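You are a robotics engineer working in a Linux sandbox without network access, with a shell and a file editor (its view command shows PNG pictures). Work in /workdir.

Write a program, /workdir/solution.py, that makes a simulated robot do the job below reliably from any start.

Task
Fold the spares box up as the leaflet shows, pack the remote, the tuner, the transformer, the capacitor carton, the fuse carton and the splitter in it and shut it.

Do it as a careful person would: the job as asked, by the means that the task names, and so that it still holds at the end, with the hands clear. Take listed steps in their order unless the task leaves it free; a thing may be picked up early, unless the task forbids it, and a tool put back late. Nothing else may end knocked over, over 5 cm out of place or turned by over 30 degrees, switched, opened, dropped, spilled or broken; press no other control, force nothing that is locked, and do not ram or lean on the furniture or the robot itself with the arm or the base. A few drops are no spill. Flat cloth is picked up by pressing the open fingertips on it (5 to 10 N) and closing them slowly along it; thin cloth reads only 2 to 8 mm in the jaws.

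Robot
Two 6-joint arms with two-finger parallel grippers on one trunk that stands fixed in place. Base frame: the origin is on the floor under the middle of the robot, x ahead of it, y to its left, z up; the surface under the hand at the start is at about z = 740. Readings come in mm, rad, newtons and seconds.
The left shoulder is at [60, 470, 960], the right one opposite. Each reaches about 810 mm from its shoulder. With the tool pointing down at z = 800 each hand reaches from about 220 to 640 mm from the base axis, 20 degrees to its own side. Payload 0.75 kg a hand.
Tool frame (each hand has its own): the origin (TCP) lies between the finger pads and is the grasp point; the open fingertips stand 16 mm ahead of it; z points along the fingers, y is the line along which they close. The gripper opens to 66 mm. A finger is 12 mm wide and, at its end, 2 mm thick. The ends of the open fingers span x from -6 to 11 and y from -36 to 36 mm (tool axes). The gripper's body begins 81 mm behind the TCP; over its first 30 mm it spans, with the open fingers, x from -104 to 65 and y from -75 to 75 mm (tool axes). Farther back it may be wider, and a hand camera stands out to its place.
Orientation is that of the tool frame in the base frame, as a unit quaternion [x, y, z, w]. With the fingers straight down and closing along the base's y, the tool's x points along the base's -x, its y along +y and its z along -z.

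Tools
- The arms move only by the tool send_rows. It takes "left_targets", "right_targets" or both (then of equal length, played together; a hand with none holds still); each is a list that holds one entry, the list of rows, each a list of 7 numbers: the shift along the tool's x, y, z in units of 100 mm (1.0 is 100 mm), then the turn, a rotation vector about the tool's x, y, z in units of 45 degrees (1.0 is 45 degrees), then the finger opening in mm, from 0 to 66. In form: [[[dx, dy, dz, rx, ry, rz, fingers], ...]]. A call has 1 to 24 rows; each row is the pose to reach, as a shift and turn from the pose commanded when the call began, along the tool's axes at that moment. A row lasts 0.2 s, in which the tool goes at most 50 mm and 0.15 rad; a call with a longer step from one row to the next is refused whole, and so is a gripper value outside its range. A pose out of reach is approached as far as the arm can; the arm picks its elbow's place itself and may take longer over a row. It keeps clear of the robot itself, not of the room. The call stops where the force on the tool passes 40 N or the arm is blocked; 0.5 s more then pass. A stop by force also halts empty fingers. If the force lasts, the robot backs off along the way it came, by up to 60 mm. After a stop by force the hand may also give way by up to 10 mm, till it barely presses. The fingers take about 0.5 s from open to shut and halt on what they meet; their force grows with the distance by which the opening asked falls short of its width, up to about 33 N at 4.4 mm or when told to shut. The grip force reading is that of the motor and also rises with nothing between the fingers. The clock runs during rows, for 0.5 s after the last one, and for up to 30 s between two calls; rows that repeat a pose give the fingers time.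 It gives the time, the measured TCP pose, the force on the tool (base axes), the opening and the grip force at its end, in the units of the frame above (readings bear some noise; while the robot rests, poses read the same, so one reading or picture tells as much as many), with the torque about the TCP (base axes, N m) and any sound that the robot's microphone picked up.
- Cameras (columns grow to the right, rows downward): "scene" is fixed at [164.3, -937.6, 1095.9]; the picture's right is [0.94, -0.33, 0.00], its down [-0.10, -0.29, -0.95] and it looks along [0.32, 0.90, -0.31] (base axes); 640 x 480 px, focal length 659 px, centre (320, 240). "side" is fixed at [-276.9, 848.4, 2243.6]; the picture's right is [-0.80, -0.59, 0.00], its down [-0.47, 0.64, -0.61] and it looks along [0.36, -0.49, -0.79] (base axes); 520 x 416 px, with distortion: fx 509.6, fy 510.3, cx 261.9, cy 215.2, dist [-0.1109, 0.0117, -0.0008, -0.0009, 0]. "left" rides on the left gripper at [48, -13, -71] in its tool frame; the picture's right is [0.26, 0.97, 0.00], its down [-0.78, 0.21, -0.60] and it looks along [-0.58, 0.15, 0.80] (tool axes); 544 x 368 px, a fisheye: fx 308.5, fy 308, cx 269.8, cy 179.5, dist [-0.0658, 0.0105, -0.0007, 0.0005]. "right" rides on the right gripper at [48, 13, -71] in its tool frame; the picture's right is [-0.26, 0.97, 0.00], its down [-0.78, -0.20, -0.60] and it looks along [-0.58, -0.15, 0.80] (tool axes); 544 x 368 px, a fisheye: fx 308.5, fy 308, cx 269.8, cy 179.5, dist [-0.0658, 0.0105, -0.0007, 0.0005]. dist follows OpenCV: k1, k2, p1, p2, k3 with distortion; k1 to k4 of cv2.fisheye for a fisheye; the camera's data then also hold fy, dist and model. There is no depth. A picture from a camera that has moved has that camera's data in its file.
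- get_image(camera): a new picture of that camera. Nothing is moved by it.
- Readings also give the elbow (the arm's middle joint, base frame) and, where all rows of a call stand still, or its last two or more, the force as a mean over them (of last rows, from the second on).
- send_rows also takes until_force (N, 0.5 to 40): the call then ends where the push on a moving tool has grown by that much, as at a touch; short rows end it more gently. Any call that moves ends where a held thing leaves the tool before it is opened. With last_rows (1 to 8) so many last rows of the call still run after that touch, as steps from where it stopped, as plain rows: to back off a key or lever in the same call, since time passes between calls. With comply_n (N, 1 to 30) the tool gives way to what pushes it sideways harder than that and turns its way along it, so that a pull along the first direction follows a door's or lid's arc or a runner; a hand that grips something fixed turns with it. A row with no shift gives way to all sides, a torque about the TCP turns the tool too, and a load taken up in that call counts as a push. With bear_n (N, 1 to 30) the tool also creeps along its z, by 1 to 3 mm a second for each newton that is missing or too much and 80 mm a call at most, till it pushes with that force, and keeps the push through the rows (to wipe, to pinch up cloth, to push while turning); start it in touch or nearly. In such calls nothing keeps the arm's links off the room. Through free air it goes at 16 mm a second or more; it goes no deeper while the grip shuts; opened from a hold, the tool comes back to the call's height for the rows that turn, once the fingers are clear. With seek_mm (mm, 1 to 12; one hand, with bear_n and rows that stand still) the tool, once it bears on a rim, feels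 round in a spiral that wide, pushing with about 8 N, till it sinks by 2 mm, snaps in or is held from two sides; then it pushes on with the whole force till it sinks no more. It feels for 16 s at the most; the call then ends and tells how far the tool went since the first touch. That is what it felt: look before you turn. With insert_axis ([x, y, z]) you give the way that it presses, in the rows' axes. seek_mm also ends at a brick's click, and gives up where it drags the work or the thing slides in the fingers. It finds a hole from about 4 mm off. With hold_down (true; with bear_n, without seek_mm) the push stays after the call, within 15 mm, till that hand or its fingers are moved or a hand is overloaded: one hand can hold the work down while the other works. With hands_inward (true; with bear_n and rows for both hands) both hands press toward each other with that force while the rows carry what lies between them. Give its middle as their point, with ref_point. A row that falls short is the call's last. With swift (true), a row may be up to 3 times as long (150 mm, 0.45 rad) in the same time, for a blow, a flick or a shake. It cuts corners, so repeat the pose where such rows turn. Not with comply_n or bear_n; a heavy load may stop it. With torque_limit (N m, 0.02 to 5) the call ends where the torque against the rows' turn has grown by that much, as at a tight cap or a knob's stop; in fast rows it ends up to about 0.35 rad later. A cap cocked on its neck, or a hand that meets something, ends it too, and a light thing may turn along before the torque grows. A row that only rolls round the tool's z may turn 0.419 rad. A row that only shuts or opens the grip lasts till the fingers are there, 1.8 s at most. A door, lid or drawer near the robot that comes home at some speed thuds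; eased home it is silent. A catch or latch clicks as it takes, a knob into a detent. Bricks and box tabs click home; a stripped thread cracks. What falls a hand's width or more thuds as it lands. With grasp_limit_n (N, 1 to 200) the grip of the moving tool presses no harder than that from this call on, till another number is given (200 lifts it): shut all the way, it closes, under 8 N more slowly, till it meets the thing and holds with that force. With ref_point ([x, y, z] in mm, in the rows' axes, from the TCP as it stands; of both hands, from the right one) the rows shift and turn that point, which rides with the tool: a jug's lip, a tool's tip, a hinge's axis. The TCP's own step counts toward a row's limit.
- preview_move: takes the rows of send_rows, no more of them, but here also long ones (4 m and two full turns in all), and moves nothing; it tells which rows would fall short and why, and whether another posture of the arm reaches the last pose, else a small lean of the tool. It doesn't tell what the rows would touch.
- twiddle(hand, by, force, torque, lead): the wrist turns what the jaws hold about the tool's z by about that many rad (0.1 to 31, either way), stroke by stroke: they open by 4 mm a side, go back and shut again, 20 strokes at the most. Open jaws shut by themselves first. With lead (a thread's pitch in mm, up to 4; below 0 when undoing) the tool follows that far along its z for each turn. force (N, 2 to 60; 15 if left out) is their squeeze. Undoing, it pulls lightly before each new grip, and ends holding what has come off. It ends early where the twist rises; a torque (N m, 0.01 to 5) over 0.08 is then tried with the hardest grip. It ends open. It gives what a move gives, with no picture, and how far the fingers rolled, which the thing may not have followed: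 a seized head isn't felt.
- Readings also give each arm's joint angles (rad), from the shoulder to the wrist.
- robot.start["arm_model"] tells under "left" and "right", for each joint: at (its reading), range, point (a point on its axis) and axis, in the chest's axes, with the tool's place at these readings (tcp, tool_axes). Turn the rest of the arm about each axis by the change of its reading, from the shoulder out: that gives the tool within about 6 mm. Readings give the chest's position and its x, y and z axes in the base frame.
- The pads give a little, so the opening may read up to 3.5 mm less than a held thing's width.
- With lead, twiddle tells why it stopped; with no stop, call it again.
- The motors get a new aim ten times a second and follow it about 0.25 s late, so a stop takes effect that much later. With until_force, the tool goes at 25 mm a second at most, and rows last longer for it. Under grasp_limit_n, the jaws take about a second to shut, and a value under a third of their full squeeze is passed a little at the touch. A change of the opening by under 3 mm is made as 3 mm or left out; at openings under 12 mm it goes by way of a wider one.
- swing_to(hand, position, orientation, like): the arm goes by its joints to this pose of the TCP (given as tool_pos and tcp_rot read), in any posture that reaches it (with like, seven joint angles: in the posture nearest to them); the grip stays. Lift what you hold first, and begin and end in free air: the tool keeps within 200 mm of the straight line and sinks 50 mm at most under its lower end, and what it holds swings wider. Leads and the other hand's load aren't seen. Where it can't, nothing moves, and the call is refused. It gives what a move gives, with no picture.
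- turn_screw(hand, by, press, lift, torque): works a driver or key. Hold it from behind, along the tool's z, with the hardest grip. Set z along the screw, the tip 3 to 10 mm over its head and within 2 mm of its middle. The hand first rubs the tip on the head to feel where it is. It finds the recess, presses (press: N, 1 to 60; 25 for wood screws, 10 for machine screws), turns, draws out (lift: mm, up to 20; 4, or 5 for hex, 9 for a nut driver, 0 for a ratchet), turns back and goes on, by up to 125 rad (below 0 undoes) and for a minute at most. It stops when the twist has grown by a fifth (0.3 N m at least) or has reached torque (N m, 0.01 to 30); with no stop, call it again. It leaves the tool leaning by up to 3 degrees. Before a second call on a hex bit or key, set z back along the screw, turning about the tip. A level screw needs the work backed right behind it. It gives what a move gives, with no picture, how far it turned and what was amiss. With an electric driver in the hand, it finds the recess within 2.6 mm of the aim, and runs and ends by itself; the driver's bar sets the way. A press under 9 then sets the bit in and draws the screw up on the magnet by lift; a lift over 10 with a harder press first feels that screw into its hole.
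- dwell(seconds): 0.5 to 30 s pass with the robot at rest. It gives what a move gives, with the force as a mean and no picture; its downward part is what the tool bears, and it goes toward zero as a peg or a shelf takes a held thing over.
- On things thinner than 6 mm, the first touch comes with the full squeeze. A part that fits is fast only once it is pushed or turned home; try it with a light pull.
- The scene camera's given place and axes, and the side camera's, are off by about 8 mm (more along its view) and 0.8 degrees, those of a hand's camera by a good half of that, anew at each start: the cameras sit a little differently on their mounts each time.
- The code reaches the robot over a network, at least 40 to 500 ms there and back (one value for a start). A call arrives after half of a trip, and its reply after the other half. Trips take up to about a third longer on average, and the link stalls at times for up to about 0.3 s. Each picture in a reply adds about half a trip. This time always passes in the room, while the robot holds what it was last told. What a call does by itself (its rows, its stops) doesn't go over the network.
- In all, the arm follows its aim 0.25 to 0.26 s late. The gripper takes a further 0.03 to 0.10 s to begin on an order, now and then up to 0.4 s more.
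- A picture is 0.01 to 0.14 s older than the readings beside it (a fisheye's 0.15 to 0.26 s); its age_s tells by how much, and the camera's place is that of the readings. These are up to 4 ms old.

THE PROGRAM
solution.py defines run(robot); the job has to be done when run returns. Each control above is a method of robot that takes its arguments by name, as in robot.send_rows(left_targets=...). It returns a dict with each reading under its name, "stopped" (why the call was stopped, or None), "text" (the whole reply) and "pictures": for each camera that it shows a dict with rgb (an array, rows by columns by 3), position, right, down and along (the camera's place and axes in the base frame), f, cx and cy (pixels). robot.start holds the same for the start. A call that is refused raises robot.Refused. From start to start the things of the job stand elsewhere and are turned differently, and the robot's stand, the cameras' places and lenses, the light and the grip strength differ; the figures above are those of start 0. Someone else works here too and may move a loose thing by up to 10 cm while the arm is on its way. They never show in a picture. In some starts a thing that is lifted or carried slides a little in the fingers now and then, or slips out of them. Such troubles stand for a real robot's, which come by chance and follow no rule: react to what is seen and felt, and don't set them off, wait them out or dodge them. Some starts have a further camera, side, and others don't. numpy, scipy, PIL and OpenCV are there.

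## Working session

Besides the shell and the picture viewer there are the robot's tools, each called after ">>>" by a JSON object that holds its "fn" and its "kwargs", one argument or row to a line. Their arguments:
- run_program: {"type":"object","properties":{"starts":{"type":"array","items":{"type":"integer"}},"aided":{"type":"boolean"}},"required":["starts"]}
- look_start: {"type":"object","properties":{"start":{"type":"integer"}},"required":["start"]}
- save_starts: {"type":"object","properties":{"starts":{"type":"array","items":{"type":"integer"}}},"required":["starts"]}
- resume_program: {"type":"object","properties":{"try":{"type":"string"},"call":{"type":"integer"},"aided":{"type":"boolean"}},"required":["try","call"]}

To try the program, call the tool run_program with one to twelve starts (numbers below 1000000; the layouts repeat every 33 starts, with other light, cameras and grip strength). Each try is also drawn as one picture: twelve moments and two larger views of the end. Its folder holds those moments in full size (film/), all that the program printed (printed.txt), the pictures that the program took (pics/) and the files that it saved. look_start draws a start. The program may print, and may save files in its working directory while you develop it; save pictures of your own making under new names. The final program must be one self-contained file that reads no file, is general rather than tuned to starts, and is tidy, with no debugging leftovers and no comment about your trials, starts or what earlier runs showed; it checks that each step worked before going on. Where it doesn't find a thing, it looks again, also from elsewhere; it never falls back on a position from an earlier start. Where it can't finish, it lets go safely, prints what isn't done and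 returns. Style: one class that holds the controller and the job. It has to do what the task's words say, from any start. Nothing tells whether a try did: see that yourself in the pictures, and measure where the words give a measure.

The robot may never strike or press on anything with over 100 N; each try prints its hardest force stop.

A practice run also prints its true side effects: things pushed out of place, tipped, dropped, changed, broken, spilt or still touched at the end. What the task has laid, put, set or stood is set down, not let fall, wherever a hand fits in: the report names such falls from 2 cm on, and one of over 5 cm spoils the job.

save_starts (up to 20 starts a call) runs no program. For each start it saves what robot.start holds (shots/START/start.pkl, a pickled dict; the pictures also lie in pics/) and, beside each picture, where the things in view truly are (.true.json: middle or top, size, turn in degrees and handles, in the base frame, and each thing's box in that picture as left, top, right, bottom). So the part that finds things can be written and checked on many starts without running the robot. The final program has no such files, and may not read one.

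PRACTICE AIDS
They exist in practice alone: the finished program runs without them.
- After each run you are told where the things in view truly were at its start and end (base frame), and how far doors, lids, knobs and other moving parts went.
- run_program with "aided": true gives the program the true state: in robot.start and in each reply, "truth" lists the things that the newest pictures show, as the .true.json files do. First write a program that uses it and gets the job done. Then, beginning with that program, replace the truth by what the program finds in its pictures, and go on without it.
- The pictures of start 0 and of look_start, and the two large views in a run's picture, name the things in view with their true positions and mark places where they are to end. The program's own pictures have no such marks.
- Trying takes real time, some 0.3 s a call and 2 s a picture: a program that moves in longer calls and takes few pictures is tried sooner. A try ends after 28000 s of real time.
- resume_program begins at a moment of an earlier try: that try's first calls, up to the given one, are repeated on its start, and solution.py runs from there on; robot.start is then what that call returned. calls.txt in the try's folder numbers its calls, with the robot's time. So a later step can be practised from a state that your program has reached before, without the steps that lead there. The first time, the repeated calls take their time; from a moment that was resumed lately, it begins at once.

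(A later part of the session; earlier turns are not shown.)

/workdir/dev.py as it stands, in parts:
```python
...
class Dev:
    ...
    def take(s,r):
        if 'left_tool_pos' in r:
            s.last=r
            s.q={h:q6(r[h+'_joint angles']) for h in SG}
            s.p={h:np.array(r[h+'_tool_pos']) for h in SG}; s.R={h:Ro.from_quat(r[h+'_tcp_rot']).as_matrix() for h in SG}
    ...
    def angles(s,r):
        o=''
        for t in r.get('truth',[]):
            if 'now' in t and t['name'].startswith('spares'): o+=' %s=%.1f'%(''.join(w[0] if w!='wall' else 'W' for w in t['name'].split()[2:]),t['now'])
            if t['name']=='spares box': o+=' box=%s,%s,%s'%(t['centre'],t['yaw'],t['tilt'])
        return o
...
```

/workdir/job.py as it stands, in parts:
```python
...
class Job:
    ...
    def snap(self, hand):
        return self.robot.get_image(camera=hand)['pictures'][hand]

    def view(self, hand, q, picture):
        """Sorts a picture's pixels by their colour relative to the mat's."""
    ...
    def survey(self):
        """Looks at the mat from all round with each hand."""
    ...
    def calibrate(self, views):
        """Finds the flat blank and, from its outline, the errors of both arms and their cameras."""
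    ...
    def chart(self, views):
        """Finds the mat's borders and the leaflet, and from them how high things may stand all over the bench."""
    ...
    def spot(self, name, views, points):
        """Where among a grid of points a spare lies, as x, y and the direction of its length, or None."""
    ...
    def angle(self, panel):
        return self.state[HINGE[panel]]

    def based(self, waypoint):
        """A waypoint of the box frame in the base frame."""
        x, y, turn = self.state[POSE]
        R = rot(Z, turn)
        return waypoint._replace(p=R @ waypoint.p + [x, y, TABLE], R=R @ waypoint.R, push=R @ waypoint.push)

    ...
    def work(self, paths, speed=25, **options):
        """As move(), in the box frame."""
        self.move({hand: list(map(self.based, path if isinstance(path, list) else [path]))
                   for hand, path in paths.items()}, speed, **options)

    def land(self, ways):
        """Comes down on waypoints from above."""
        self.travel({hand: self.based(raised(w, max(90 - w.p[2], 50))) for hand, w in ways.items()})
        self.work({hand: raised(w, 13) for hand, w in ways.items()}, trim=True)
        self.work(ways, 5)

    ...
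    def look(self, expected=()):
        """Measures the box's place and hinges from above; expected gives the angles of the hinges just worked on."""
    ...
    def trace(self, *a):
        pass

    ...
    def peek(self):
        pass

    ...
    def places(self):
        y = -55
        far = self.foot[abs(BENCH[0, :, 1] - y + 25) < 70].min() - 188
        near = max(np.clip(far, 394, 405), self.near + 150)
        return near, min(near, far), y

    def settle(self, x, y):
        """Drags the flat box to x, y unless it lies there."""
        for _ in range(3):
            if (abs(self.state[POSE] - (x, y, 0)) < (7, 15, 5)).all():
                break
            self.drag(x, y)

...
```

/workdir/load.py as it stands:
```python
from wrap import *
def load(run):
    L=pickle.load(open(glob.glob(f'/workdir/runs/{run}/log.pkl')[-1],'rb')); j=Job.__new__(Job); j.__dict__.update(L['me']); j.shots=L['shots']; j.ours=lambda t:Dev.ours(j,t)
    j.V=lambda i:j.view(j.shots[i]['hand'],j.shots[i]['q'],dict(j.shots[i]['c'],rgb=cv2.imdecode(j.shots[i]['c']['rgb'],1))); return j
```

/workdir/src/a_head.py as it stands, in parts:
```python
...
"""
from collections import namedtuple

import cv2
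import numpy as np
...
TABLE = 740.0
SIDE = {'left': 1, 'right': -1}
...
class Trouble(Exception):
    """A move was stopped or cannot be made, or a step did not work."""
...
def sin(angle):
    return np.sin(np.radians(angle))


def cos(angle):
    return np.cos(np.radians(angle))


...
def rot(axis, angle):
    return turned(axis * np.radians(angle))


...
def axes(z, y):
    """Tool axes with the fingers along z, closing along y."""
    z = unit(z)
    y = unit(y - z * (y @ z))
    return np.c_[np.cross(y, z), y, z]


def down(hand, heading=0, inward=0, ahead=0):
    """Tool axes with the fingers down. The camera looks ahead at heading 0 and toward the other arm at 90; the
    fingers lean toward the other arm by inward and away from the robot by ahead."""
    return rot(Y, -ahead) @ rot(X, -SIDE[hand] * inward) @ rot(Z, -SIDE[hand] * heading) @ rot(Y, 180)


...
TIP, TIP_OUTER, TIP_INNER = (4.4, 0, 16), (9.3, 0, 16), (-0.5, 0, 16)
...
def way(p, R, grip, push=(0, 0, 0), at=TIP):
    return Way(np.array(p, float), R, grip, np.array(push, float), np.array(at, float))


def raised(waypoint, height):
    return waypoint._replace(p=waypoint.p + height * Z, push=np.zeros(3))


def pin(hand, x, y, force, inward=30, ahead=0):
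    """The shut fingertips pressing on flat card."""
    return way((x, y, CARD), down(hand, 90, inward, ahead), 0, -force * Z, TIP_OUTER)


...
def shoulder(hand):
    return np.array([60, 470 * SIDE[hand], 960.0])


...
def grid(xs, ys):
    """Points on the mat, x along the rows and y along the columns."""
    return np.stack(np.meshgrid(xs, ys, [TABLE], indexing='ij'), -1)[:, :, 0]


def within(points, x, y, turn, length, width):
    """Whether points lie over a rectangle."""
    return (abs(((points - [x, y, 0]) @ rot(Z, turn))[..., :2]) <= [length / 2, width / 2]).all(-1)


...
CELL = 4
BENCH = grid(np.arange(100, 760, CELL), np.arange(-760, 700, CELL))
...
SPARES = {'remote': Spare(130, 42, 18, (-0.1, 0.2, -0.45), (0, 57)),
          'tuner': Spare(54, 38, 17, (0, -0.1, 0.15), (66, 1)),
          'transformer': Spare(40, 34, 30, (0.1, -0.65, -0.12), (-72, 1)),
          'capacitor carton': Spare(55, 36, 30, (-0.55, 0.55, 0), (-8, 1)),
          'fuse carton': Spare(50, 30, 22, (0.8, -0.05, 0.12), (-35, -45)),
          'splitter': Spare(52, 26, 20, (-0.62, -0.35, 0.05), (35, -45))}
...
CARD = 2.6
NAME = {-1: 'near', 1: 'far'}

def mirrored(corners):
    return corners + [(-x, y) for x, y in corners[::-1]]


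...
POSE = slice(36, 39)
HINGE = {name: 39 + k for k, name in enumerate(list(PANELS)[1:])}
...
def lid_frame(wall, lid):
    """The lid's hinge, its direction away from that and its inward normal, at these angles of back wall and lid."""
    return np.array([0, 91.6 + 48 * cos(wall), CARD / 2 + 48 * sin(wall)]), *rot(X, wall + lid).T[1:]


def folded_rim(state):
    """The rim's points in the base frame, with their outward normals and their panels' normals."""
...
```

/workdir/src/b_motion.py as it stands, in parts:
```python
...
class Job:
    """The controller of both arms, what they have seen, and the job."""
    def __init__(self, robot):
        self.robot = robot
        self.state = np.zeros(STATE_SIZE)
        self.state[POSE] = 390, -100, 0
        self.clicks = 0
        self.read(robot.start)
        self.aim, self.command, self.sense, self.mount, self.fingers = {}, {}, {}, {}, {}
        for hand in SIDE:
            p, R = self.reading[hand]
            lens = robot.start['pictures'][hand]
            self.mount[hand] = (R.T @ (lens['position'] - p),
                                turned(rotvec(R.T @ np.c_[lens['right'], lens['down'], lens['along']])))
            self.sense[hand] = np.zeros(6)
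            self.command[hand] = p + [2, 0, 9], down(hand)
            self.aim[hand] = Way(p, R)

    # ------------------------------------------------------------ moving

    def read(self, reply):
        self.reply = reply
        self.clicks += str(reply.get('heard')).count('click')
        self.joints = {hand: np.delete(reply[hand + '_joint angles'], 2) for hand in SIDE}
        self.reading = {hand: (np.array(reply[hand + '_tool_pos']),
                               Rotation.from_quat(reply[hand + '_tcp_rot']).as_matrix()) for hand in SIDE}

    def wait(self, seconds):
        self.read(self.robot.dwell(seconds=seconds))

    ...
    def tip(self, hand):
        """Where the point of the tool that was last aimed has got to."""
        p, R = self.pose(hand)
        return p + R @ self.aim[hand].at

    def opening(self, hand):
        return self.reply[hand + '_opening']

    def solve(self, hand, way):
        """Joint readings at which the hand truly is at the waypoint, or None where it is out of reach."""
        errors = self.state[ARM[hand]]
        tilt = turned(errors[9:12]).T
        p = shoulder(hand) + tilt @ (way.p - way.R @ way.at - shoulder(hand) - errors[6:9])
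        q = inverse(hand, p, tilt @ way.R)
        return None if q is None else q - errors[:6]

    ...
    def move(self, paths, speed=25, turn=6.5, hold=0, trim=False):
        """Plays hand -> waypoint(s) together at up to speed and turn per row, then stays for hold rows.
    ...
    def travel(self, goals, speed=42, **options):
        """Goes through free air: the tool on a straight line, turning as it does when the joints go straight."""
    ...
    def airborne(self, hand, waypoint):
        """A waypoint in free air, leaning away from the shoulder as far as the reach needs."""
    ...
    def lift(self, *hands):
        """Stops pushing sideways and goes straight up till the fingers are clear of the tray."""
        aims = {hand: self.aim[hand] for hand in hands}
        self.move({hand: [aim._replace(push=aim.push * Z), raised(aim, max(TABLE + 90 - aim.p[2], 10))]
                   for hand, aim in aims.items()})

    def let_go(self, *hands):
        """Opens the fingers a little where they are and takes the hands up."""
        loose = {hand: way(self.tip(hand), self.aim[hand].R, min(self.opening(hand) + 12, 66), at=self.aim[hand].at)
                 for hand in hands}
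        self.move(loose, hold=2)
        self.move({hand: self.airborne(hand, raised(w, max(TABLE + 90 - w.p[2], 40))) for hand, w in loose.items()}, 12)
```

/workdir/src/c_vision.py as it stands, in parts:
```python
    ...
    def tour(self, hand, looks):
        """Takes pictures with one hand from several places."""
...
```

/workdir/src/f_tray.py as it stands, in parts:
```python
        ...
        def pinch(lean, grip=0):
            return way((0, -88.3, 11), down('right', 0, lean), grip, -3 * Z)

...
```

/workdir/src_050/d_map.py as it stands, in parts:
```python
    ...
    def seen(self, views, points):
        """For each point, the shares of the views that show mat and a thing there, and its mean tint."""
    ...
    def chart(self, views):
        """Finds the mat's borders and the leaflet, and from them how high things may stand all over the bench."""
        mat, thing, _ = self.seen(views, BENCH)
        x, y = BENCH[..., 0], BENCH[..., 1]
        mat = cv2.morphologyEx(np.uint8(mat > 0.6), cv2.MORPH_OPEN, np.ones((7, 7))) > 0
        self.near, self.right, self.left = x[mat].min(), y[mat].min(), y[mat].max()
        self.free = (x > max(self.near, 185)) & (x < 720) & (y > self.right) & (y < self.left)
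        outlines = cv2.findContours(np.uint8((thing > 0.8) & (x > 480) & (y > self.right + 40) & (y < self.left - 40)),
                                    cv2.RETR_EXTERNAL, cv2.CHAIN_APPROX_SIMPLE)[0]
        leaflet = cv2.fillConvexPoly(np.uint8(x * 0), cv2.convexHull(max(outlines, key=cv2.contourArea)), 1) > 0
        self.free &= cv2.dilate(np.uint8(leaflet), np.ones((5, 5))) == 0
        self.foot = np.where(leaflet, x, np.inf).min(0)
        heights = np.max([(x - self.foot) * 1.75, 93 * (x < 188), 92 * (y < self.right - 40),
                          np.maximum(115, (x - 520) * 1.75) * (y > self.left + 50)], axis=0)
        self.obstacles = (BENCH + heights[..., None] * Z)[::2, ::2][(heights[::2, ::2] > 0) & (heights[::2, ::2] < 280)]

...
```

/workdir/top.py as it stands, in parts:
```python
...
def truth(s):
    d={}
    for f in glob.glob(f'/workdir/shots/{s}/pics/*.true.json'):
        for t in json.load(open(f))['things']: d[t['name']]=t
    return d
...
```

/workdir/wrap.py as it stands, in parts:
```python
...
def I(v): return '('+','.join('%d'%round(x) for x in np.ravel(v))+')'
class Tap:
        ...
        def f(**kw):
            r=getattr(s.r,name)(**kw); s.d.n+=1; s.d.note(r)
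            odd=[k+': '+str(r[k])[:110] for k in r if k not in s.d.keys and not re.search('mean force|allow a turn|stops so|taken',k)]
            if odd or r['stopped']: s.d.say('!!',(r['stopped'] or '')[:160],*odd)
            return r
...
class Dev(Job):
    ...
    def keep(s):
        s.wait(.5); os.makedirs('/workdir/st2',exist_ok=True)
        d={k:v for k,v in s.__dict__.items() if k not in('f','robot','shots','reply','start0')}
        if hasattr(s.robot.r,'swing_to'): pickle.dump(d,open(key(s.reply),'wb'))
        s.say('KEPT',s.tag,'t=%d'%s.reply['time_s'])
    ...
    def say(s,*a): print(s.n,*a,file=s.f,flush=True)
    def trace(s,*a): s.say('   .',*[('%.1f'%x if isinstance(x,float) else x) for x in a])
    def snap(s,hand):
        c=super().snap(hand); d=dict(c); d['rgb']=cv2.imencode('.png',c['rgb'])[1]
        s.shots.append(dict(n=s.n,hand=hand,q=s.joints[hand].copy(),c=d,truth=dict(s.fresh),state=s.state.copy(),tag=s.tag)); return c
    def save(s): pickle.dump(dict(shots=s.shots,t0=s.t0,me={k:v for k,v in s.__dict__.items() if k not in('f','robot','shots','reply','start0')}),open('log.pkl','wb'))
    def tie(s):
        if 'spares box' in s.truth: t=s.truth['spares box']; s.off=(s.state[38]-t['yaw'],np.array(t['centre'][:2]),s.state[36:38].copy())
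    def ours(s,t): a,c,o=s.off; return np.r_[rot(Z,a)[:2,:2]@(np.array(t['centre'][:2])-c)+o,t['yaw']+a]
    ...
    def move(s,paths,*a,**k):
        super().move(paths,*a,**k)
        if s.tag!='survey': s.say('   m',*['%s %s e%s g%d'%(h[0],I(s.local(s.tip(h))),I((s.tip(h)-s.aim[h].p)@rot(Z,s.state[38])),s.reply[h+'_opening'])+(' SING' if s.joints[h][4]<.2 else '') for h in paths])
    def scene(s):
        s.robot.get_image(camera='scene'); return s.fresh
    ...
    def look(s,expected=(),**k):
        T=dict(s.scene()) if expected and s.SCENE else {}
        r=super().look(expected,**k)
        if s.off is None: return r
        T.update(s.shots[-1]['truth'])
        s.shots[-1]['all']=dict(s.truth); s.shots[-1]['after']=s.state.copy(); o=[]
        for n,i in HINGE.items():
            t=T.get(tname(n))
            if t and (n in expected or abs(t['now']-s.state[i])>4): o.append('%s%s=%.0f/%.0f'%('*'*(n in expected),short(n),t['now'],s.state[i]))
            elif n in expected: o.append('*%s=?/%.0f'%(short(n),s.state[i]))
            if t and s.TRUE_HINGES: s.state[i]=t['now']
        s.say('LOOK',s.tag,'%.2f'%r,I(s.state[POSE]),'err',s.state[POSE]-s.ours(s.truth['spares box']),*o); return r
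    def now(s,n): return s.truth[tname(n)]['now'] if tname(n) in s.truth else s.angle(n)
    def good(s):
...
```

```bash
cd /workdir && python - <<'EOF'
s=open('src/f_tray.py').read()
i=s.index("        self.clicks = 0\n        self.work({'right': pinch(0)}, hold=3)")
s=s[:i]+'''        self.clicks = 0
        self.work({'right': pinch(0)}, hold=3)
        for lean in (8, 11, 14, 17, 20):
            self.work({'right': pinch(lean if self.opening('right') > 11 else 5)}, turn=2.3, hold=3)
            self.work({'right': pinch(-8)}, turn=2.3, hold=3)
            if self.clicks >= 2:
                break
        closed = self.opening('right') <= 11
        self.work({'right': pinch(0, 40)}, hold=3)
        for force in (12, 20):
            if closed and self.clicks < 2:
                self.lift('right')
                self.land({'right': way((0, -87, 50), down('right', 90), 50, -force * Z)})
                self.wait(1)
'''
open('src/f_tray.py','w').write(s)
s=open('src/a_head.py').read()
s=s.replace('''def mirrored(corners):''','''def ear(sx, sy):
    return f"{NAME[sx]} {'back' if sy > 0 else 'front'} ear"


def after(angle, *groups):
    """The groups of rising angles without the angles up to this one."""
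    return [[a for a in group if a > angle] for group in groups if group[-1] > angle]


def mirrored(corners):''')
open('src/a_head.py','w').write(s)
EOF
cat > src/g_lid.py <<'EOF'

    # ------------------------------------------------------------ folding and shutting the lid

    @staticmethod
    def under_lid(angle, radius, lean, force=0, gap=0):
        """The left fingertips on the lid's outside, with back wall and lid together raised by angle."""
        hinge, along, inward = lid_frame(min(angle, 90), max(angle - 90, 0))
        p = hinge + radius * along - (CARD / 2 + gap) * inward
        return way(p, down('left', 90, lean), 0, force * inward, (0, 0, 16))

    def lid(self):
        return lid_frame(self.angle('back wall'), self.angle('lid'))

    def raise_lid(self):
        """Bends the back wall upright by the lid, and lets it spring back half way."""
        def arc(angle, radius, force=0, gap=0):
            return self.under_lid(angle, radius, np.interp(angle, [20, 60], [40, 55]), force, gap)

        hinge, along, _ = self.lid()
        _, y, z = hinge + 212 * along
        start = way((0, y + 20, max(z - 28, 8)), down('left', 90, 40), 0)
        self.land({'left': start, 'right': pin('right', 0, -10, 20)})
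        self.work({'left': [start._replace(p=start.p - 34 * Y), arc(30, 198, gap=15), arc(45, 195, gap=4), arc(60, 190),
                            arc(75, 190), arc(90, 170, 1), arc(102, 160, 2)]}, 20)
        self.wait(10)
        self.work({'left': [arc(85, 175), arc(70, 190), arc(55, 195), arc(45, 200, gap=10), arc(45, 260, gap=20)]}, 20)
        self.lift('right')

    def fold_by_grip(self, path, first, top, seconds):
        """Takes a panel at path(angle, grip, distance), bends it from first to top, and lets go of it where it
        springs back to."""
        self.travel({'left': self.based(path(first, 50, 85))})
        self.work({'left': path(first, 50, 0)}, 15, trim=True)
        self.work({'left': path(first, 0, 0)}, hold=3)
        self.work({'left': [path(angle, 0, 0) for angle in np.linspace(first, top, 9)]})
        self.wait(seconds)
        self.work({'left': [path(angle, 0, 0) for angle in np.linspace(top, 0.58 * top, 4)]})
        self.work({'left': path(0.58 * top, 26, 0)}, hold=2)
        self.work({'left': path(0.58 * top, 26, 95)})

    def wing_axes(self, sx, angle):
        """A wing's direction away from its hinge at this angle, and the axes of a hand that grips its corner."""
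        _, along, inward = self.lid()
        outward = sx * X * cos(angle) + inward * sin(angle)
        return outward, axes(-along * cos(20) - outward * sin(20), np.cross(along, sx * outward))

    def fold_wing(self, sx):
        """Bends a wing over by its corner, as far as the finger between it and the lid allows."""
        hinge, along, _ = self.lid()

        def corner(angle, grip, distance):
            outward, R = self.wing_axes(sx, angle)
            return way(hinge + (136 + distance) * along + 112 * sx * X + (27 + distance / 8) * outward, R, grip)

        self.land({'right': pin('right', 0, -10, 20)})
        self.fold_by_grip(corner, self.angle(NAME[sx] + ' wing'), 148, 5)
        self.lift('right')

    def pinch_wing(self, sx):
        """Pinches a wing that stands nearly square down on the lid, so that it springs back to a little over square."""
        hinge, along, inward = self.lid()

        def astride(tilt, grip, gap=0, distance=0):
            R = self.wing_axes(sx, -tilt)[1]
            p = hinge + 125 * along + 86 * sx * X - (CARD / 2 + 5 * sin(tilt)) * inward
            return way(p + gap * R[:, 1] - distance * R[:, 2], R, grip, at=(4.4, grip / 2, 16))

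        squeeze = [astride(*step) for step in ((30, 50), (24, 46), (17, 42), (10, 38), (4, 33), (0, 27), (0, 19))]
        self.land({'right': pin('right', 0, -10, 20)})
        self.travel({'left': self.based(astride(30, 66, 7, 105))})
        self.work({'left': astride(30, 66, 7)}, 15, trim=True)
        self.work({'left': [astride(30, 58, 3), *squeeze, astride(0, 11)]}, 4, turn=3, hold=3)
        self.wait(7)
        self.peek()  # DEV
        self.work({'left': [*squeeze[:1:-1], astride(24, 50), astride(26, 58, 3), astride(26, 66, 7)]}, 4, turn=4, hold=1)
        self.work({'left': astride(26, 66, 7, 105)})
        self.lift('right')

    def fold_flap(self):
        hinge, along, inward = self.lid()

        def edge(angle, grip, distance):
            outward = along * cos(angle) + inward * sin(angle)
            p = hinge + 172.9 * along + (14 + 0.7 * distance) * outward - 30 * X
            return way(p, axes(-outward, np.cross(outward, X)), grip)

        self.fold_by_grip(edge, self.angle('flap'), 105, 4)

    def shut(self):
        """Lowers the lid, squeezes its flap in behind the front wall and presses it home."""
        def push(angle, force=0, gap=0):
            radius = np.interp(angle, [40, 80, 150, 157], [160, 152, 135, 90])
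            return self.under_lid(angle, radius, np.interp(angle, [100, 150], [58, 52]), force, gap)

        def corner(slope, flap, force=0, gap=0):
            """The right fingers astride the flap's hinge, with the lid at slope and the flap bent by flap."""
            hinge, along, inward = lid_frame(90, 90 - slope)
            hinge += 172.9 * along
            on_lid = hinge - np.interp(flap, [60, 100], [14, 24]) * along - inward * CARD / 2
            on_flap = hinge + rot(X, flap) @ (24 * along - inward * CARD / 2)
            R = axes(np.cross(on_lid - on_flap, X), on_lid - on_flap)
            return way((on_lid + on_flap) / 2 - gap * R[:, 2], R, np.linalg.norm(on_lid - on_flap),
                       1.4 * inward * (force > 0) - force * along)

        def back(y=93, z=38, force=0):
            return way((0, y, z), down('left', 90, 35), 0, -force * Y, TIP_INNER)

        def top(grip, y=-55.1, z=75.2, force=2):
            return way((0, y, z), down('right'), grip, -force * Z, (4.4, grip / 2, 16))

        first, flap = self.angle('back wall') + self.angle('lid'), np.clip(self.angle('flap'), 58, 76)
        behind = push(first, gap=25 + 0.8 * max(min(first, 90) - self.angle('back wall'), 0))
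        self.travel({'left': self.based(behind._replace(p=behind.p + rot(X, min(first, 90)) @ Y * 100))})
        self.work({'left': [behind, push(first + 10)]}, 12, trim=True)
        self.work({'left': [push(angle, 1.5 * (angle > 90)) for angle in np.linspace(first + 10, 150, 8)]
                   + [push(157, 3)]}, 8)
        self.peek()  # DEV
        if self.tip('left')[2] > self.aim['left'].p[2] + 14:
            self.work({'left': [push(angle, gap=15) for angle in (150, 130, 110, 90)] + [push(75, gap=40)]}, 15)
            raise Trouble('the wings do not go into the tray')
        self.travel({'right': self.based(corner(19, flap, gap=40))})
        self.work({'right': corner(19, flap, gap=12)}, 6, trim=True)
        self.work({'right': corner(19, flap + 4, 1)}, 5)
        self.work({'left': [push(157, gap=25), back(70, 110), back(120, 70), back(110)]}, 20)
        self.work({'left': back(force=1)}, 5, trim=True)
        for slope, flap, force in ((19, 80, 4), (18.5, 95, 6), (18, 110, 8), (14, 110, 8), (10, 105, 7)):
            self.work({'right': corner(slope, flap, force), 'left': back(force=force)}, 4, hold=2)
            self.peek()  # DEV
        grips = np.linspace(self.aim['right'].grip, 66, 5)
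        self.work({'right': top(grips[0]), 'left': back(force=3)}, 4, turn=3.5)
        self.peek()  # DEV
        self.work({'right': [*map(top, grips[1:]), top(66, -60, 50.6, 8)]}, 3, hold=3)
        self.peek()  # DEV
        self.work({'right': top(66, -60, 62, 0), 'left': back(110)}, 3)
        self.lift(*SIDE)
EOF
python - <<'EOF'
from job import *
h,a,i=lid_frame(90,80.5); print(h+149*a-i*1.3)
EOF
cat > src/h_spares.py <<'EOF'

    # ------------------------------------------------------------ moving the spares

    def hop(self, hand, goal):
        """Goes up, across and down to a waypoint, high enough to clear the box."""
        start = self.aim[hand]
        rim = folded_rim(self.state)[0]
        below = np.linalg.norm(rim[:, None, :2] - np.linspace(start.p, goal.p)[:, :2], axis=2).min(1) < 100
        height = max(rim[below, 2].max(initial=0) + 35, TABLE + 65)
        for w in (start, goal):
            if w.p[2] < height or w is start:
                self.travel({hand: self.airborne(hand, raised(w, max(height - w.p[2], 0)))}, 35)
        self.travel({hand: goal}, 35)

    def withdraw(self, hand):
        self.hop(hand, way((360, 340 * SIDE[hand], TABLE + 220), down(hand, 30), 66))

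    def bumps(self, waypoint):
        """How many points of the bench's surroundings and of the box the hand would run into."""
        points = np.vstack([self.obstacles, folded_rim(self.state)[0] - 15 * Z])
        x, y, z = ((points - waypoint.p) @ waypoint.R + waypoint.at).T
        back, y = 16 - z, abs(y)
        fingers = ((back > 0) & (back < 97) & (abs(x - 4 - 0.07 * back) < 9 + 0.28 * back)
                   & (y < waypoint.grip / 2 + 5 + 0.42 * back))
        rail = (back > 92) & (abs(x) < 38) & (y < 80)
        cameras = (back > np.where(x > 0, 70, 92)) & (x > -110) & (x < 70) & (y < 40)
        return ((fingers | rail | cameras) & (back < 300)).sum()

    def holding(self, hand, pose, pitch, grip):
        """The cost and waypoint of the best way to have the jaws round a spare at pose, pitched along its length."""
        options = [(np.inf, None)]
        for roll in (0, 6, -6, 12, -12):
            for flip in (0, 180):
                R = rot(Z, pose[2] + flip) @ rot(X, roll) @ rot(Y, pitch) @ down(hand)
                waypoint = way((*pose[:2], TABLE + 4 + (grip * abs(sin(roll)) + 10 * abs(sin(pitch))) / 2), R, grip)
                q = self.solve(hand, waypoint)
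                if q is not None and q[2] > 0.5 and q[1] < 1.15 and abs(q[5]) < 2.8 and q[4] > 0.3:
                    options.append((self.bumps(waypoint) + abs(pitch) / 3 + abs(roll) + abs(q[5]), waypoint))
        return min(options, key=lambda option: option[0])

    def plan(self, name, target):
        """The cost, hand, grasp and release with which a spare is best moved to target."""
        options, width = [], SPARES[name].width
        for hand in SIDE:
            for pitch in range(-30, 31, 10):
                cost, grasp = self.holding(hand, self.spares[name], pitch, width + 22)
                more, release = self.holding(hand, target, pitch, width + 8)
                options.append((cost + more, hand, grasp, release))
        return min(options, key=lambda option: option[0])

    def seek(self, name):
        """Looks all over the mat for a spare."""
        for hand in SIDE:
            self.withdraw(hand)
        self.spares[name] = self.spot(
            name, [self.view(*shot) for hand in SIDE for shot in self.tour(hand, OVERVIEW)], BENCH)
        if self.spares[name] is None:
            raise Trouble(f'the {name} is nowhere to be seen')

    def inspect(self, name, hand, R):
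        """Looks closely for a spare round the place where it was last seen, and tells whether it still lies there."""
        x, y, _ = self.spares[name]
        above = way([x, y, TABLE + 150] + 25 * R[:, 0] * [1, 1, 0], R, 66, at=(0, 0, 0))
        self.hop(hand, self.airborne(hand, above))
        views = [self.view(*shot) for shot in self.snap(hand)]
        pose = self.spot(name, views, grid(*(centre + np.arange(-150, 151, 2) for centre in (x, y))))
        if pose is None:
            self.seek(name)
            return False
        self.spares[name] = pose
        return np.hypot(pose[0] - x, pose[1] - y) < 25

    def convey(self, name, hand, grasp, release, floor):
        """Takes a spare at grasp and sets it down at release, on a floor of that height."""
        def holds():
            if self.opening(hand) < 12:
                raise Trouble(f'the {name} is not in the fingers')

        self.travel({hand: self.airborne(hand, raised(grasp, 55))})
        self.move({hand: raised(grasp, 35)}, trim=True)
        self.move({hand: grasp}, 10)
        self.move({hand: grasp._replace(grip=0)}, hold=4)
        holds()
        self.move({hand: raised(grasp, 35)._replace(grip=0)}, 15)
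        holds()
        self.hop(hand, raised(release, 60)._replace(grip=0))
        holds()
        self.move({hand: raised(release, floor + 12)._replace(grip=0)}, 15, trim=True)
        self.move({hand: raised(release, floor - 1)._replace(grip=0)}, 5)
        holds()
        release = release._replace(grip=self.opening(hand) + 10)
        self.move({hand: raised(release, floor)}, hold=3)
        self.move({hand: raised(release, 65)}, 15)

    def transfer(self, name, target, floor):
        """Moves a spare to target. If it is missed or slips out of the fingers, it is looked for and taken anew."""
        found, hand = False, None
        for _ in range(16):
            last, (cost, hand, grasp, release) = hand, self.plan(name, target)
            self.trace(name, cost, hand)  # DEV
            if last not in (None, hand):
                self.withdraw(last)
            if cost > 100:
                break
            if not found:
                found = self.inspect(name, hand, grasp.R)
                continue
            try:
                self.convey(name, hand, grasp, release, floor)
            except Trouble as trouble:
                self.trace(trouble)  # DEV
                if self.aim[hand].grip == 0 and self.opening(hand) >= 12:
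                    self.hop(hand, raised(grasp, 35)._replace(grip=0))
                    self.move({hand: grasp._replace(grip=0)}, 8)
                self.spares[name][:2], found = self.tip(hand)[:2], False
                self.let_go(hand)
            else:
                self.spares[name] = np.array(target)
                return self.withdraw(hand)
        raise Trouble(f'the {name} cannot be taken')

    def footprint(self, name, margin):
        spare = SPARES[name]
        return within(BENCH, *self.spares[name], spare.length + 2 * margin, spare.width + 2 * margin)

    def needed(self, goals):
        """The part of the bench that the blank sweeps on its way to the goals, and the fingers need there."""
        flat = np.r_[self.state[:POSE.stop], np.zeros(len(HINGE))]
        zone = np.zeros(BENCH.shape[:2], np.uint8)
        fingers = np.array([(x, y, 0) for x, y in mirrored([(30, -245), (165, -160), (195, 0), (165, 160)])])
        for goal in goals:
            for flat[POSE] in np.linspace(flat[POSE], goal, 9):
                points = folded_rim(flat)[0]
                if (flat[POSE] == goal).all():
                    points = np.vstack([points, fingers + [*goal[:2], 0]])
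                cv2.fillConvexPoly(zone, cv2.convexHull(np.int32((points - BENCH[0, 0])[:, 1::-1] / CELL)), 1)
        return zone > 0

    def parking(self, name, zone):
        """A near pose outside zone at which a spare has room round it and is easy to take."""
        spare, (x, y, _) = SPARES[name], self.spares[name]
        room = self.free & ~zone & (BENCH[..., 0] > 235) & (BENCH[..., 0] < self.foot - 30)
        for other in SPARES.keys() - {name}:
            room &= ~self.footprint(other, 22)
        stretch = np.linalg.norm((BENCH - shoulder('left' if y > -60 else 'right'))[..., :2], axis=2)
        cost = np.linalg.norm(BENCH[..., :2] - (x, y), axis=2) / 50 + np.maximum(stretch - 560, 0) / 10
        options = []
        for turn in range(0, 180, 30):
            shape = within(grid(*[np.arange(-88, 89, CELL)] * 2), 0, 0, turn, spare.length + 28, spare.width + 28)
            fitting = np.where(cv2.erode(np.uint8(room), np.uint8(shape)), cost, np.inf)
            pose = *BENCH.reshape(-1, 3)[fitting.argmin(), :2], turn
            options.append((fitting.min() + self.plan(name, pose)[0], pose))
        if min(options)[0] > 100:
            raise Trouble(f'there is no room to lay the {name} aside')
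        return min(options)[1]

    def clear(self):
        """Lays the spares aside that are in the way of the folding."""
        zone = self.needed([self.places['far work'], self.places['near work']])
        for name in SPARES:
            if (self.footprint(name, 8) & zone).any():
                self.transfer(name, self.parking(name, zone), 0)
        self.look()

    def pack(self, name):
        for hand in SIDE:
            self.withdraw(hand)
        x, y, _ = self.based(way((*SPARES[name].place, 0), np.eye(3), 0)).p
        self.transfer(name, (x, y, self.state[POSE][2]), CARD)
EOF
cat > src/z_run.py <<'EOF'

    # ------------------------------------------------------------ the job

    def find_all(self):
        """Finds the blank, the bench's surroundings and the spares, and chooses the places at which to work."""
        views = self.survey()
        if not self.calibrate(views):
            views = self.survey()
            if not self.calibrate(views):
                raise Trouble('the blank is nowhere to be seen')
        self.chart(views)
        for name in SPARES:
            self.spares[name] = self.spot(name, views, BENCH)
            if self.spares[name] is None:
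                self.seek(name)
        foot = self.foot[abs(BENCH[0, :, 1] + 80) < 70].min()
        self.places = {'far work': (min(384, foot - 190), -55, 0), 'near work': (400, -55, 0),
                       'far wing': (350, -100, 0), 'near wing': (380, -80, -15),
                       'packing': (max(370, self.near + 140), -30, 0)}

    def fold(self, place, angles, slack, action, *arguments):
        """Does a step, with the box at place, till a look shows its first two angles short by less than slack."""
        for _ in range(3):
            try:
                if place:
                    self.settle(self.places[place])
                action(*arguments)
            except Trouble as trouble:
                self.trace(trouble)  # DEV
                self.let_go(*SIDE)
            self.look(angles)
            if all(self.angle(panel) > angle - slack for panel, angle in angles.items() if angle > 0):
                return
        raise Trouble(f'the {" and ".join(angles)} will not stay as folded')

    def steps(self):
        """The steps in their order: what each does, its method and that method's arguments."""
        def side(sx):
            return {NAME[sx] + ' side': 88, ear(sx, -1): -16, ear(sx, 1): -16}

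        fold, near, far = self.fold, 'near work', 'far work'
        steps = [('find the blank and the spares', self.find_all), ('make room', self.clear),
                 ('crease the near side', fold, far, {'near side': 14}, 6, self.crease_first),
                 ('fold the near side', fold, near, side(-1), 10, self.fold_side, -1),
                 ('crease the far side', fold, near, {'far side': 15}, 7, self.crease, 'far side', 36),
                 ('fold the far side', fold, far, side(1), 10, self.fold_side, 1)]
        for sx, place in ((1, far), (-1, near)):
            steps += [(f'fold the {ear(sx, sy)}', fold, place, {ear(sx, sy): 88}, 14, self.fold_ear, sx, sy)
                      for sy in (-1, 1)]
        steps += [('square the sides', fold, near, {'near side': 88, 'far side': 88}, 7, self.square_sides),
                  ('crease the front wall', fold, near, {'front wall': 15}, 7, self.crease, 'front wall', 36),
                  ('roll the front wall', fold, None, {'front wall': 90, 'wall top': 80, 'inner wall': 99}, 10,
                   self.roll_front),
                  ('crease the back wall', fold, near, {'back wall': 14}, 7, self.crease, 'back wall', 42),
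                  ('raise the lid', fold, 'far wing', {'back wall': 41}, 10, self.raise_lid)]
        for sx in (1, -1):
            wing = NAME[sx] + ' wing'
            steps += [(f'fold the {wing}', fold, wing, {wing: 84}, 14, self.fold_wing, sx),
                      (f'pinch the {wing}', fold, wing, {wing: 92}, 7, self.pinch_wing, sx)]
        steps.append(('fold the flap', fold, 'packing', {'flap': 60}, 14, self.fold_flap))
        steps += [(f'pack the {name}', self.pack, name) for name in SPARES]
        return steps + [('look at the packed box', self.look),
                        ('shut the lid', fold, 'packing', {'back wall': 89, 'lid': 91, 'flap': 89}, 8, self.shut)]

    def run(self):
        steps = self.steps()
        for done, (_, method, *arguments) in enumerate(steps):
            try:
                method(*arguments)
            except Trouble as trouble:
                print(f'Stopped: {trouble}. Not done: {", ".join(step[0] for step in steps[done:])}.')
                with suppress(Trouble):
                    self.let_go(*SIDE)
                return
        print('The spares box is folded, packed and shut.')


def run(robot):
    Job(robot).run()
EOF
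python - <<'EOF'
s=open('/workdir/src/a_head.py').read()
s=s.replace("from collections import namedtuple\n","from collections import namedtuple\nfrom contextlib import suppress\n")
open('/workdir/src/a_head.py','w').write(s)
s=open('/workdir/src/b_motion.py').read()
s=s.replace("self.aim, self.command, self.sense, self.mount, self.fingers = {}, {}, {}, {}, {}","self.aim, self.command, self.sense, self.mount, self.fingers, self.spares = {}, {}, {}, {}, {}, {}")
open('/workdir/src/b_motion.py','w').write(s)
EOF
cat build; ./build; python -c "import job"; awk 'length>120{print FILENAME": "FNR}' src/*.py; cat load45.py dryrun.py
```

```text
[  0.         -55.14199274  75.17426456]
#!/bin/bash
cd /workdir; cat src/[a-z]_*.py > job.py
src/g_lid.py: 75
from wrap import *
class Rb: pass
def load(run):
    L=pickle.load(open(glob.glob(f'/workdir/runs/{run}/log.pkl')[-1],'rb')); r=Rb(); r.start=L['start']; j=Job(r); j.state=L['state'].copy(); j.fingers=L['fingers']; j.off=L['off']
    j.shots=L['shots']; j.V=[j.view(s['hand'],s['q'],s['c']) for s in L['shots']]; j.T=dict(L['t0'])
    for s in L['shots'][:18]: j.T.update(s['truth'])
    j.ours=lambda t:Dev.ours(j,t); return j
S45=[2,3,8,12,15,26,29,30]
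# kinematic dry run with a perfect robot: reach, limits, row sizes, clearance of platform and table
import pickle,sys,os,importlib
from job import *
from top import truth
BODY=np.array([[4,35,16],[4,-35,16],[0,75,-81],[0,-75,-81],[-104,0,-81],[65,0,-81],[130,0,-140],[0,0,-200]],float)
class Fake:
    Refused=RuntimeError
    def __init__(s,n):
        s.start=pickle.load(open(f'/workdir/shots/{n}/start.pkl','rb')); s.start['truth']=list(truth(n).values()); s.s=dict(s.start); del s.s['truth']
        s.c={h:(np.array(s.s[h+'_tool_pos'])+[2,0,9],down(h)) for h in SIDE}; s.t=0; s.trace=[]
    def send_rows(s,**kw):
        n=0
        for h in SIDE:
            if h+'_targets' in kw:
                p0,R0=s.c[h]; pp,Rp=p0,R0; n=len(kw[h+'_targets'][0])
                for r in kw[h+'_targets'][0]:
                    p,R=p0+R0@r[:3]*100,R0@turned(np.array(r[3:6])*np.pi/4)
                    assert np.linalg.norm(p-pp)<50 and np.linalg.norm(rotvec(Rp.T@R))<.15,'step'; pp,Rp=p,R; s.trace.append((s.t,h,p,R,inverse(h,p,R)))
                s.c[h]=(p,R); q=inverse(h,p,R); q=q-lead(h,q,np.zeros(6),np.zeros(3)); p,R=forward(h,q)[:2]
                s.s[h+'_tool_pos']=p; s.s[h+'_tcp_rot']=Rotation.from_matrix(R).as_quat(); s.s[h+'_joint angles']=np.insert(q,2,0)
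        s.t+=n*.2+1; s.s['time_s']=s.t
        return dict(s.s)
    def get_image(s,camera): s.t+=2; return {'pictures':{camera:dict(s.start['pictures'][camera])},'stopped':None}
    def dwell(s,seconds): s.t+=seconds; return dict(s.s)
if __name__=='__main__':
    np.set_printoptions(precision=2,suppress=True); os.chdir('/tmp'); import solution
    for n in map(int,sys.argv[1].split(',')):
        f=Fake(n); solution.run(f); B=np.array([p+BODY@R.T for t,h,p,R,q in f.trace]); Q=np.array([x[4] for x in f.trace])
        print(n,'s: %d'%f.t,'q4 min %.2f'%Q[:,4].min(),'zmin %d'%B[...,2].min(),'platform %d'%np.maximum(B[...,0]-178,B[...,2]-833).min(),'x-leaf %d'%(B[...,0]-(B[...,2]-740)*.55)[B[...,2]<1010].max(),'z beyond 400: %d'%B[...,2][B[...,1]>400].min())
```

```bash
cd /workdir && python - <<'EOF'
s=open('src/h_spares.py').read()
s=s.replace('''                if self.aim[hand].grip == 0 and self.opening(hand) >= 12:
                    self.hop(hand, raised(grasp, 35)._replace(grip=0))
                    self.move({hand: grasp._replace(grip=0)}, 8)
''','''                self.wait(1)
                if self.aim[hand].grip == 0 and self.opening(hand) >= 12:
                    with suppress(Trouble):
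                        self.hop(hand, raised(grasp, 35)._replace(grip=0))
                        self.move({hand: grasp._replace(grip=0)}, 8)
''')
open('src/h_spares.py','w').write(s)
s=open('src/g_lid.py').read()
s=s.replace('''        self.work({'left': [*squeeze[:1:-1], astride(24, 50), astride(26, 58, 3), astride(26, 66, 7)]}, 4, turn=4, hold=1)
''','''        self.work({'left': [*squeeze[:1:-1], astride(24, 50), astride(26, 58, 3), astride(26, 66, 7)]}, 4, turn=4)
''')
open('src/g_lid.py','w').write(s)
s=open('src/z_run.py').read()
s=s.replace('''        """Does a step, with the box at place, till a look shows its first two angles short by less than slack."""
''','''        """Does a step, with the box at place, till a look shows that no fold is short of its angle by more than
        slack. After the last try half as much again will do."""
''')
s=s.replace('''            if all(self.angle(panel) > angle - slack for panel, angle in angles.items() if angle > 0):
                return
        raise Trouble(f'the {" and ".join(angles)} will not stay as folded')
''','''            short, panel = max((angle - self.angle(panel), panel) for panel, angle in angles.items() if angle > 0)
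            if short < slack:
                break
        if short > 1.5 * slack:
            raise Trouble(f'the {panel} does not stay as folded')
''')
s=s.replace("'near work': (400, -55, 0),","'near work': (400, -55, 0),")
open('src/z_run.py','w').write(s)

s=open('wrap.py').read()
i=s.index('    def snap(s,hand):'); j=s.index('    def save(s)')
s=s[:i]+'''    def snap(s,*hands):
        r=super().snap(*hands)
        for hand,q,c in r:
            d=dict(c); d['rgb']=cv2.imencode('.png',c['rgb'])[1]
            s.shots.append(dict(n=s.n,hand=hand,q=q.copy(),c=d,truth=dict(s.fresh),state=s.state.copy(),tag=s.tag))
        return r
'''+s[j:]
s=s.replace("        if s.tag!='survey': s.say(","        if not s.tag.startswith('find'): s.say(")
s=s.replace("T.update(s.shots[-1]['truth'])\n","T.update(s.shots[-1]['truth']); s.shots[-1]['expected']=dict(expected)\n")
s=s.replace("'%.2f'%r,I(s.state[POSE])","'%.2f'%s.share,I(s.state[POSE])")
i=s.index('    def now(s,n)')
s=s[:i]+'''    def inspect(s,name,*a):
        r=super().inspect(name,*a)
        if name in s.truth and s.off: s.say('SEEN',name,I(s.spares[name]),'err',I((s.spares[name]-s.ours(s.truth[name])+[0,0,90])%[1e9,1e9,180]-[0,0,90]) if 0 else I(np.r_[(s.spares[name]-s.ours(s.truth[name]))[:2],((s.spares[name]-s.ours(s.truth[name]))[2]+90)%180-90]),r)
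        return r
    def go(s,last=None):
        try:
            for name,f,*a in s.steps():
                if name in s.done: continue
                s.tag=name; f(*a)
                if not s.done:
                    s.tie(); s.say('share %.2f'%s.share,I(s.state[POSE]),'mat',s.near,s.right,s.left,'far',s.places['far work'][0],*[k[:3]+(I(p) if p is not None else '?')+(' e%d'%np.hypot(*(p-s.ours(s.truth[k]))[:2]) if s.off and p is not None and k in s.truth else '') for k,p in s.spares.items()])
                s.done.append(name); s.keep()
                if name==last: break
            else: s.wait(10); s.peek(); s.say('FINISHED')
        except Exception as e: s.say('FAILED',s.tag,traceback.format_exc()[-600:] if not isinstance(e,Trouble) else e); s.scene()
        finally: s.save()
'''
s=s.replace("I((s.spares[name]-s.ours(s.truth[name])+[0,0,90])%[1e9,1e9,180]-[0,0,90]) if 0 else ","")
s=s.replace("def trace(s,*a): s.say('   .',","def trace(s,*a): s.say('TROUBLE' if isinstance(a[0],Trouble) else '   .',")
open('wrap.py','w').write(s)
EOF
./build
python - <<'EOF'
from load import *
for n in (30,18,31,1):
    j=load(f'050_start{n}'); k=[k for k in j.truth if 'leaflet' in k or 'instr' in k or 'sheet' in k]
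    print(n,k,[(j.truth[a]['centre'],[s['truth'][a]['centre'] for s in j.shots if a in s['truth']][:1]) for a in k], j.foot[abs(BENCH[0,:,1]+80)<70].min(), j.foot[abs(BENCH[0,:,1]+55)<150].min())
print(list(j.truth))
EOF
cat runs/050_start30/printed.txt | head
```

```text
30 ['caddy leaflet', 'box leaflet'] [([659.0, 610.0, 873.0], [[659.0, 610.0, 873.0]]), ([670.0, -81.0, 873.0], [[667.0, -81.0, 873.0]])] 568.0 556.0
18 ['box leaflet'] [([688.0, -53.0, 873.0], [[688.0, -53.0, 873.0]])] 580.0 572.0
31 ['caddy leaflet', 'box leaflet'] [([659.0, 710.0, 873.0], [[659.0, 710.0, 873.0]]), ([710.0, -91.0, 873.0], [])] 596.0 580.0
1 ['caddy leaflet', 'box leaflet'] [([659.0, 660.0, 873.0], [[659.0, 660.0, 873.0]]), ([720.0, -203.0, 873.0], [])] 632.0 620.0
['spares box', 'remote', 'spares box inside', 'tuner', 'transformer', 'capacitor carton', 'fuse carton', 'splitter', 'spares box inner wall', 'spares box wall top', 'spares box front wall', 'spares box left front ear', 'spares box right front ear', 'spares box back wall', 'spares box left back ear', 'spares box lid', 'valve carton', 'heat paste bottle', 'fuse tin', 'reflector screen', 'spares box lid flap', 'spares box left lid wing', 'spares box right lid wing', 'spares box right back ear', 'caddy', 'caddy leaflet', 'solder tube', 'freezer spray can', 'spares box right side', 'spares box left side', 'box leaflet']
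```

```bash
cd /workdir && python - <<'EOF'
s=open('src/z_run.py').read()
s=s.replace("foot = self.foot[abs(BENCH[0, :, 1] + 80) < 70].min()","foot = self.foot[abs(BENCH[0, :, 1] + 55) < 150].min()")
s=s.replace("{'far work': (min(384, foot - 190), -55, 0), 'near work': (400, -55, 0),","{'far work': (min(384, foot - 186), -55, 0), 'near work': (np.clip(foot - 165, 396, 400), -55, 0),")
s=s.replace("""        self.places = {'far work': (min(384, foot - 186), -55, 0), 'near work': (np.clip(foot - 165, 396, 400), -55, 0),
""","""        self.places = {'far work': (min(384, foot - 186), -55, 0),
                       'near work': (np.clip(foot - 165, 396, 400), -55, 0),
""")
open('src/z_run.py','w').write(s)
s=open('src/d_map.py').read()
s=s.replace("mat, thing, _ = self.seen(views, BENCH)","mat, thing, tint = self.seen(views, BENCH)")
s=s.replace('''        outlines = cv2.findContours(np.uint8((thing > 0.8) & (x > 480) & (y > self.right + 40) & (y < self.left - 40)),
                                    cv2.RETR_EXTERNAL, cv2.CHAIN_APPROX_SIMPLE)[0]
        leaflet = cv2.fillConvexPoly(np.uint8(x * 0), cv2.convexHull(max(outlines, key=cv2.contourArea)), 1) > 0
''','''        paper = ((thing > 0.8) & (np.linalg.norm(tint[..., :2] - GREY[:2], axis=2) < 0.15) & (tint[..., 2] > 0.25)
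                 & (x > 480) & (y > self.right + 40) & (y < self.left - 40))
        outlines = cv2.findContours(np.uint8(paper), cv2.RETR_EXTERNAL, cv2.CHAIN_APPROX_SIMPLE)[0]
        if not outlines:
            raise Trouble('the leaflet is nowhere to be seen')
        leaflet = cv2.fillConvexPoly(np.uint8(x * 0), cv2.convexHull(max(outlines, key=cv2.contourArea)), 1) > 0
''')
open('src/d_map.py','w').write(s)
EOF
./build; cat > t_leaf.py <<'EOF'
from load import *
ims=[]
for r in sys.argv[1:]:
    j=load(r); old=j.foot.copy(); V=[j.V(i) for i in range(18)]; st=j.shots[18]['state'] if len(j.shots)>18 else j.state; j.state[:36]=st[:36]; j.chart(V)
    m,t,tint=j.seen(V,BENCH); w=abs(BENCH[0,:,1]+55)<150
    T={}
    for s in j.shots[:18]: T.update(s['truth'])
    sp={k:j.spot(k,V,BENCH) for k in SPARES}
    print(r,old[w].min(),j.foot[w].min(),'span',np.isfinite(old).sum()*4,np.isfinite(j.foot).sum()*4,[int(np.hypot(*(p-j.ours(T[k]))[:2])) if p is not None and k in T else None for k,p in sp.items()])
    im=np.uint8(np.clip(np.dstack([tint[...,1]+tint[...,2],tint[...,2],tint[...,0]+tint[...,2]])*110+110,0,255)); im[~j.free]=im[~j.free]*0.6+[100,0,0]; ims.append(im[::-1,::-1])
while len(ims)%3: ims.append(ims[0]*0)
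cv2.imwrite('v/m.png',np.vstack([np.hstack(ims[i:i+3]) for i in range(0,len(ims),3)]))
EOF
python t_leaf.py $(ls runs | grep ^050)
```

```text
050_start1 620.0 620.0 span 436 432 [1, 7, 1, 4, 14, 4]
050_start12 600.0 604.0 span 432 432 [1, 6, 4, 15, 12, 4]
050_start15 584.0 588.0 span 440 424 [0, 2, 2, 1, 3, 5]
050_start18 572.0 576.0 span 432 432 [3, 2, 4, 3, 2, 1]
050_start2 624.0 628.0 span 428 428 [2, 6, 3, 3, 3, 2]
050_start26 584.0 588.0 span 440 436 [1, 6, 2, 2, 11, 1]
050_start27 632.0 636.0 span 424 408 [4, 6, 5, 5, 16, 4]
050_start3 632.0 636.0 span 424 420 [2, 2, 5, 10, 14, 5]
050_start30 556.0 560.0 span 440 436 [2, 2, 1, 6, 12, 5]
050_start31 580.0 580.0 span 436 436 [3, 6, 2, 2, 8, 1]
050_start5 668.0 672.0 span 416 396 [1, 6, 2, 1, 12, 5]
050_start8 624.0 628.0 span 420 416 [1, 4, 2, 1, 14, 5]
```

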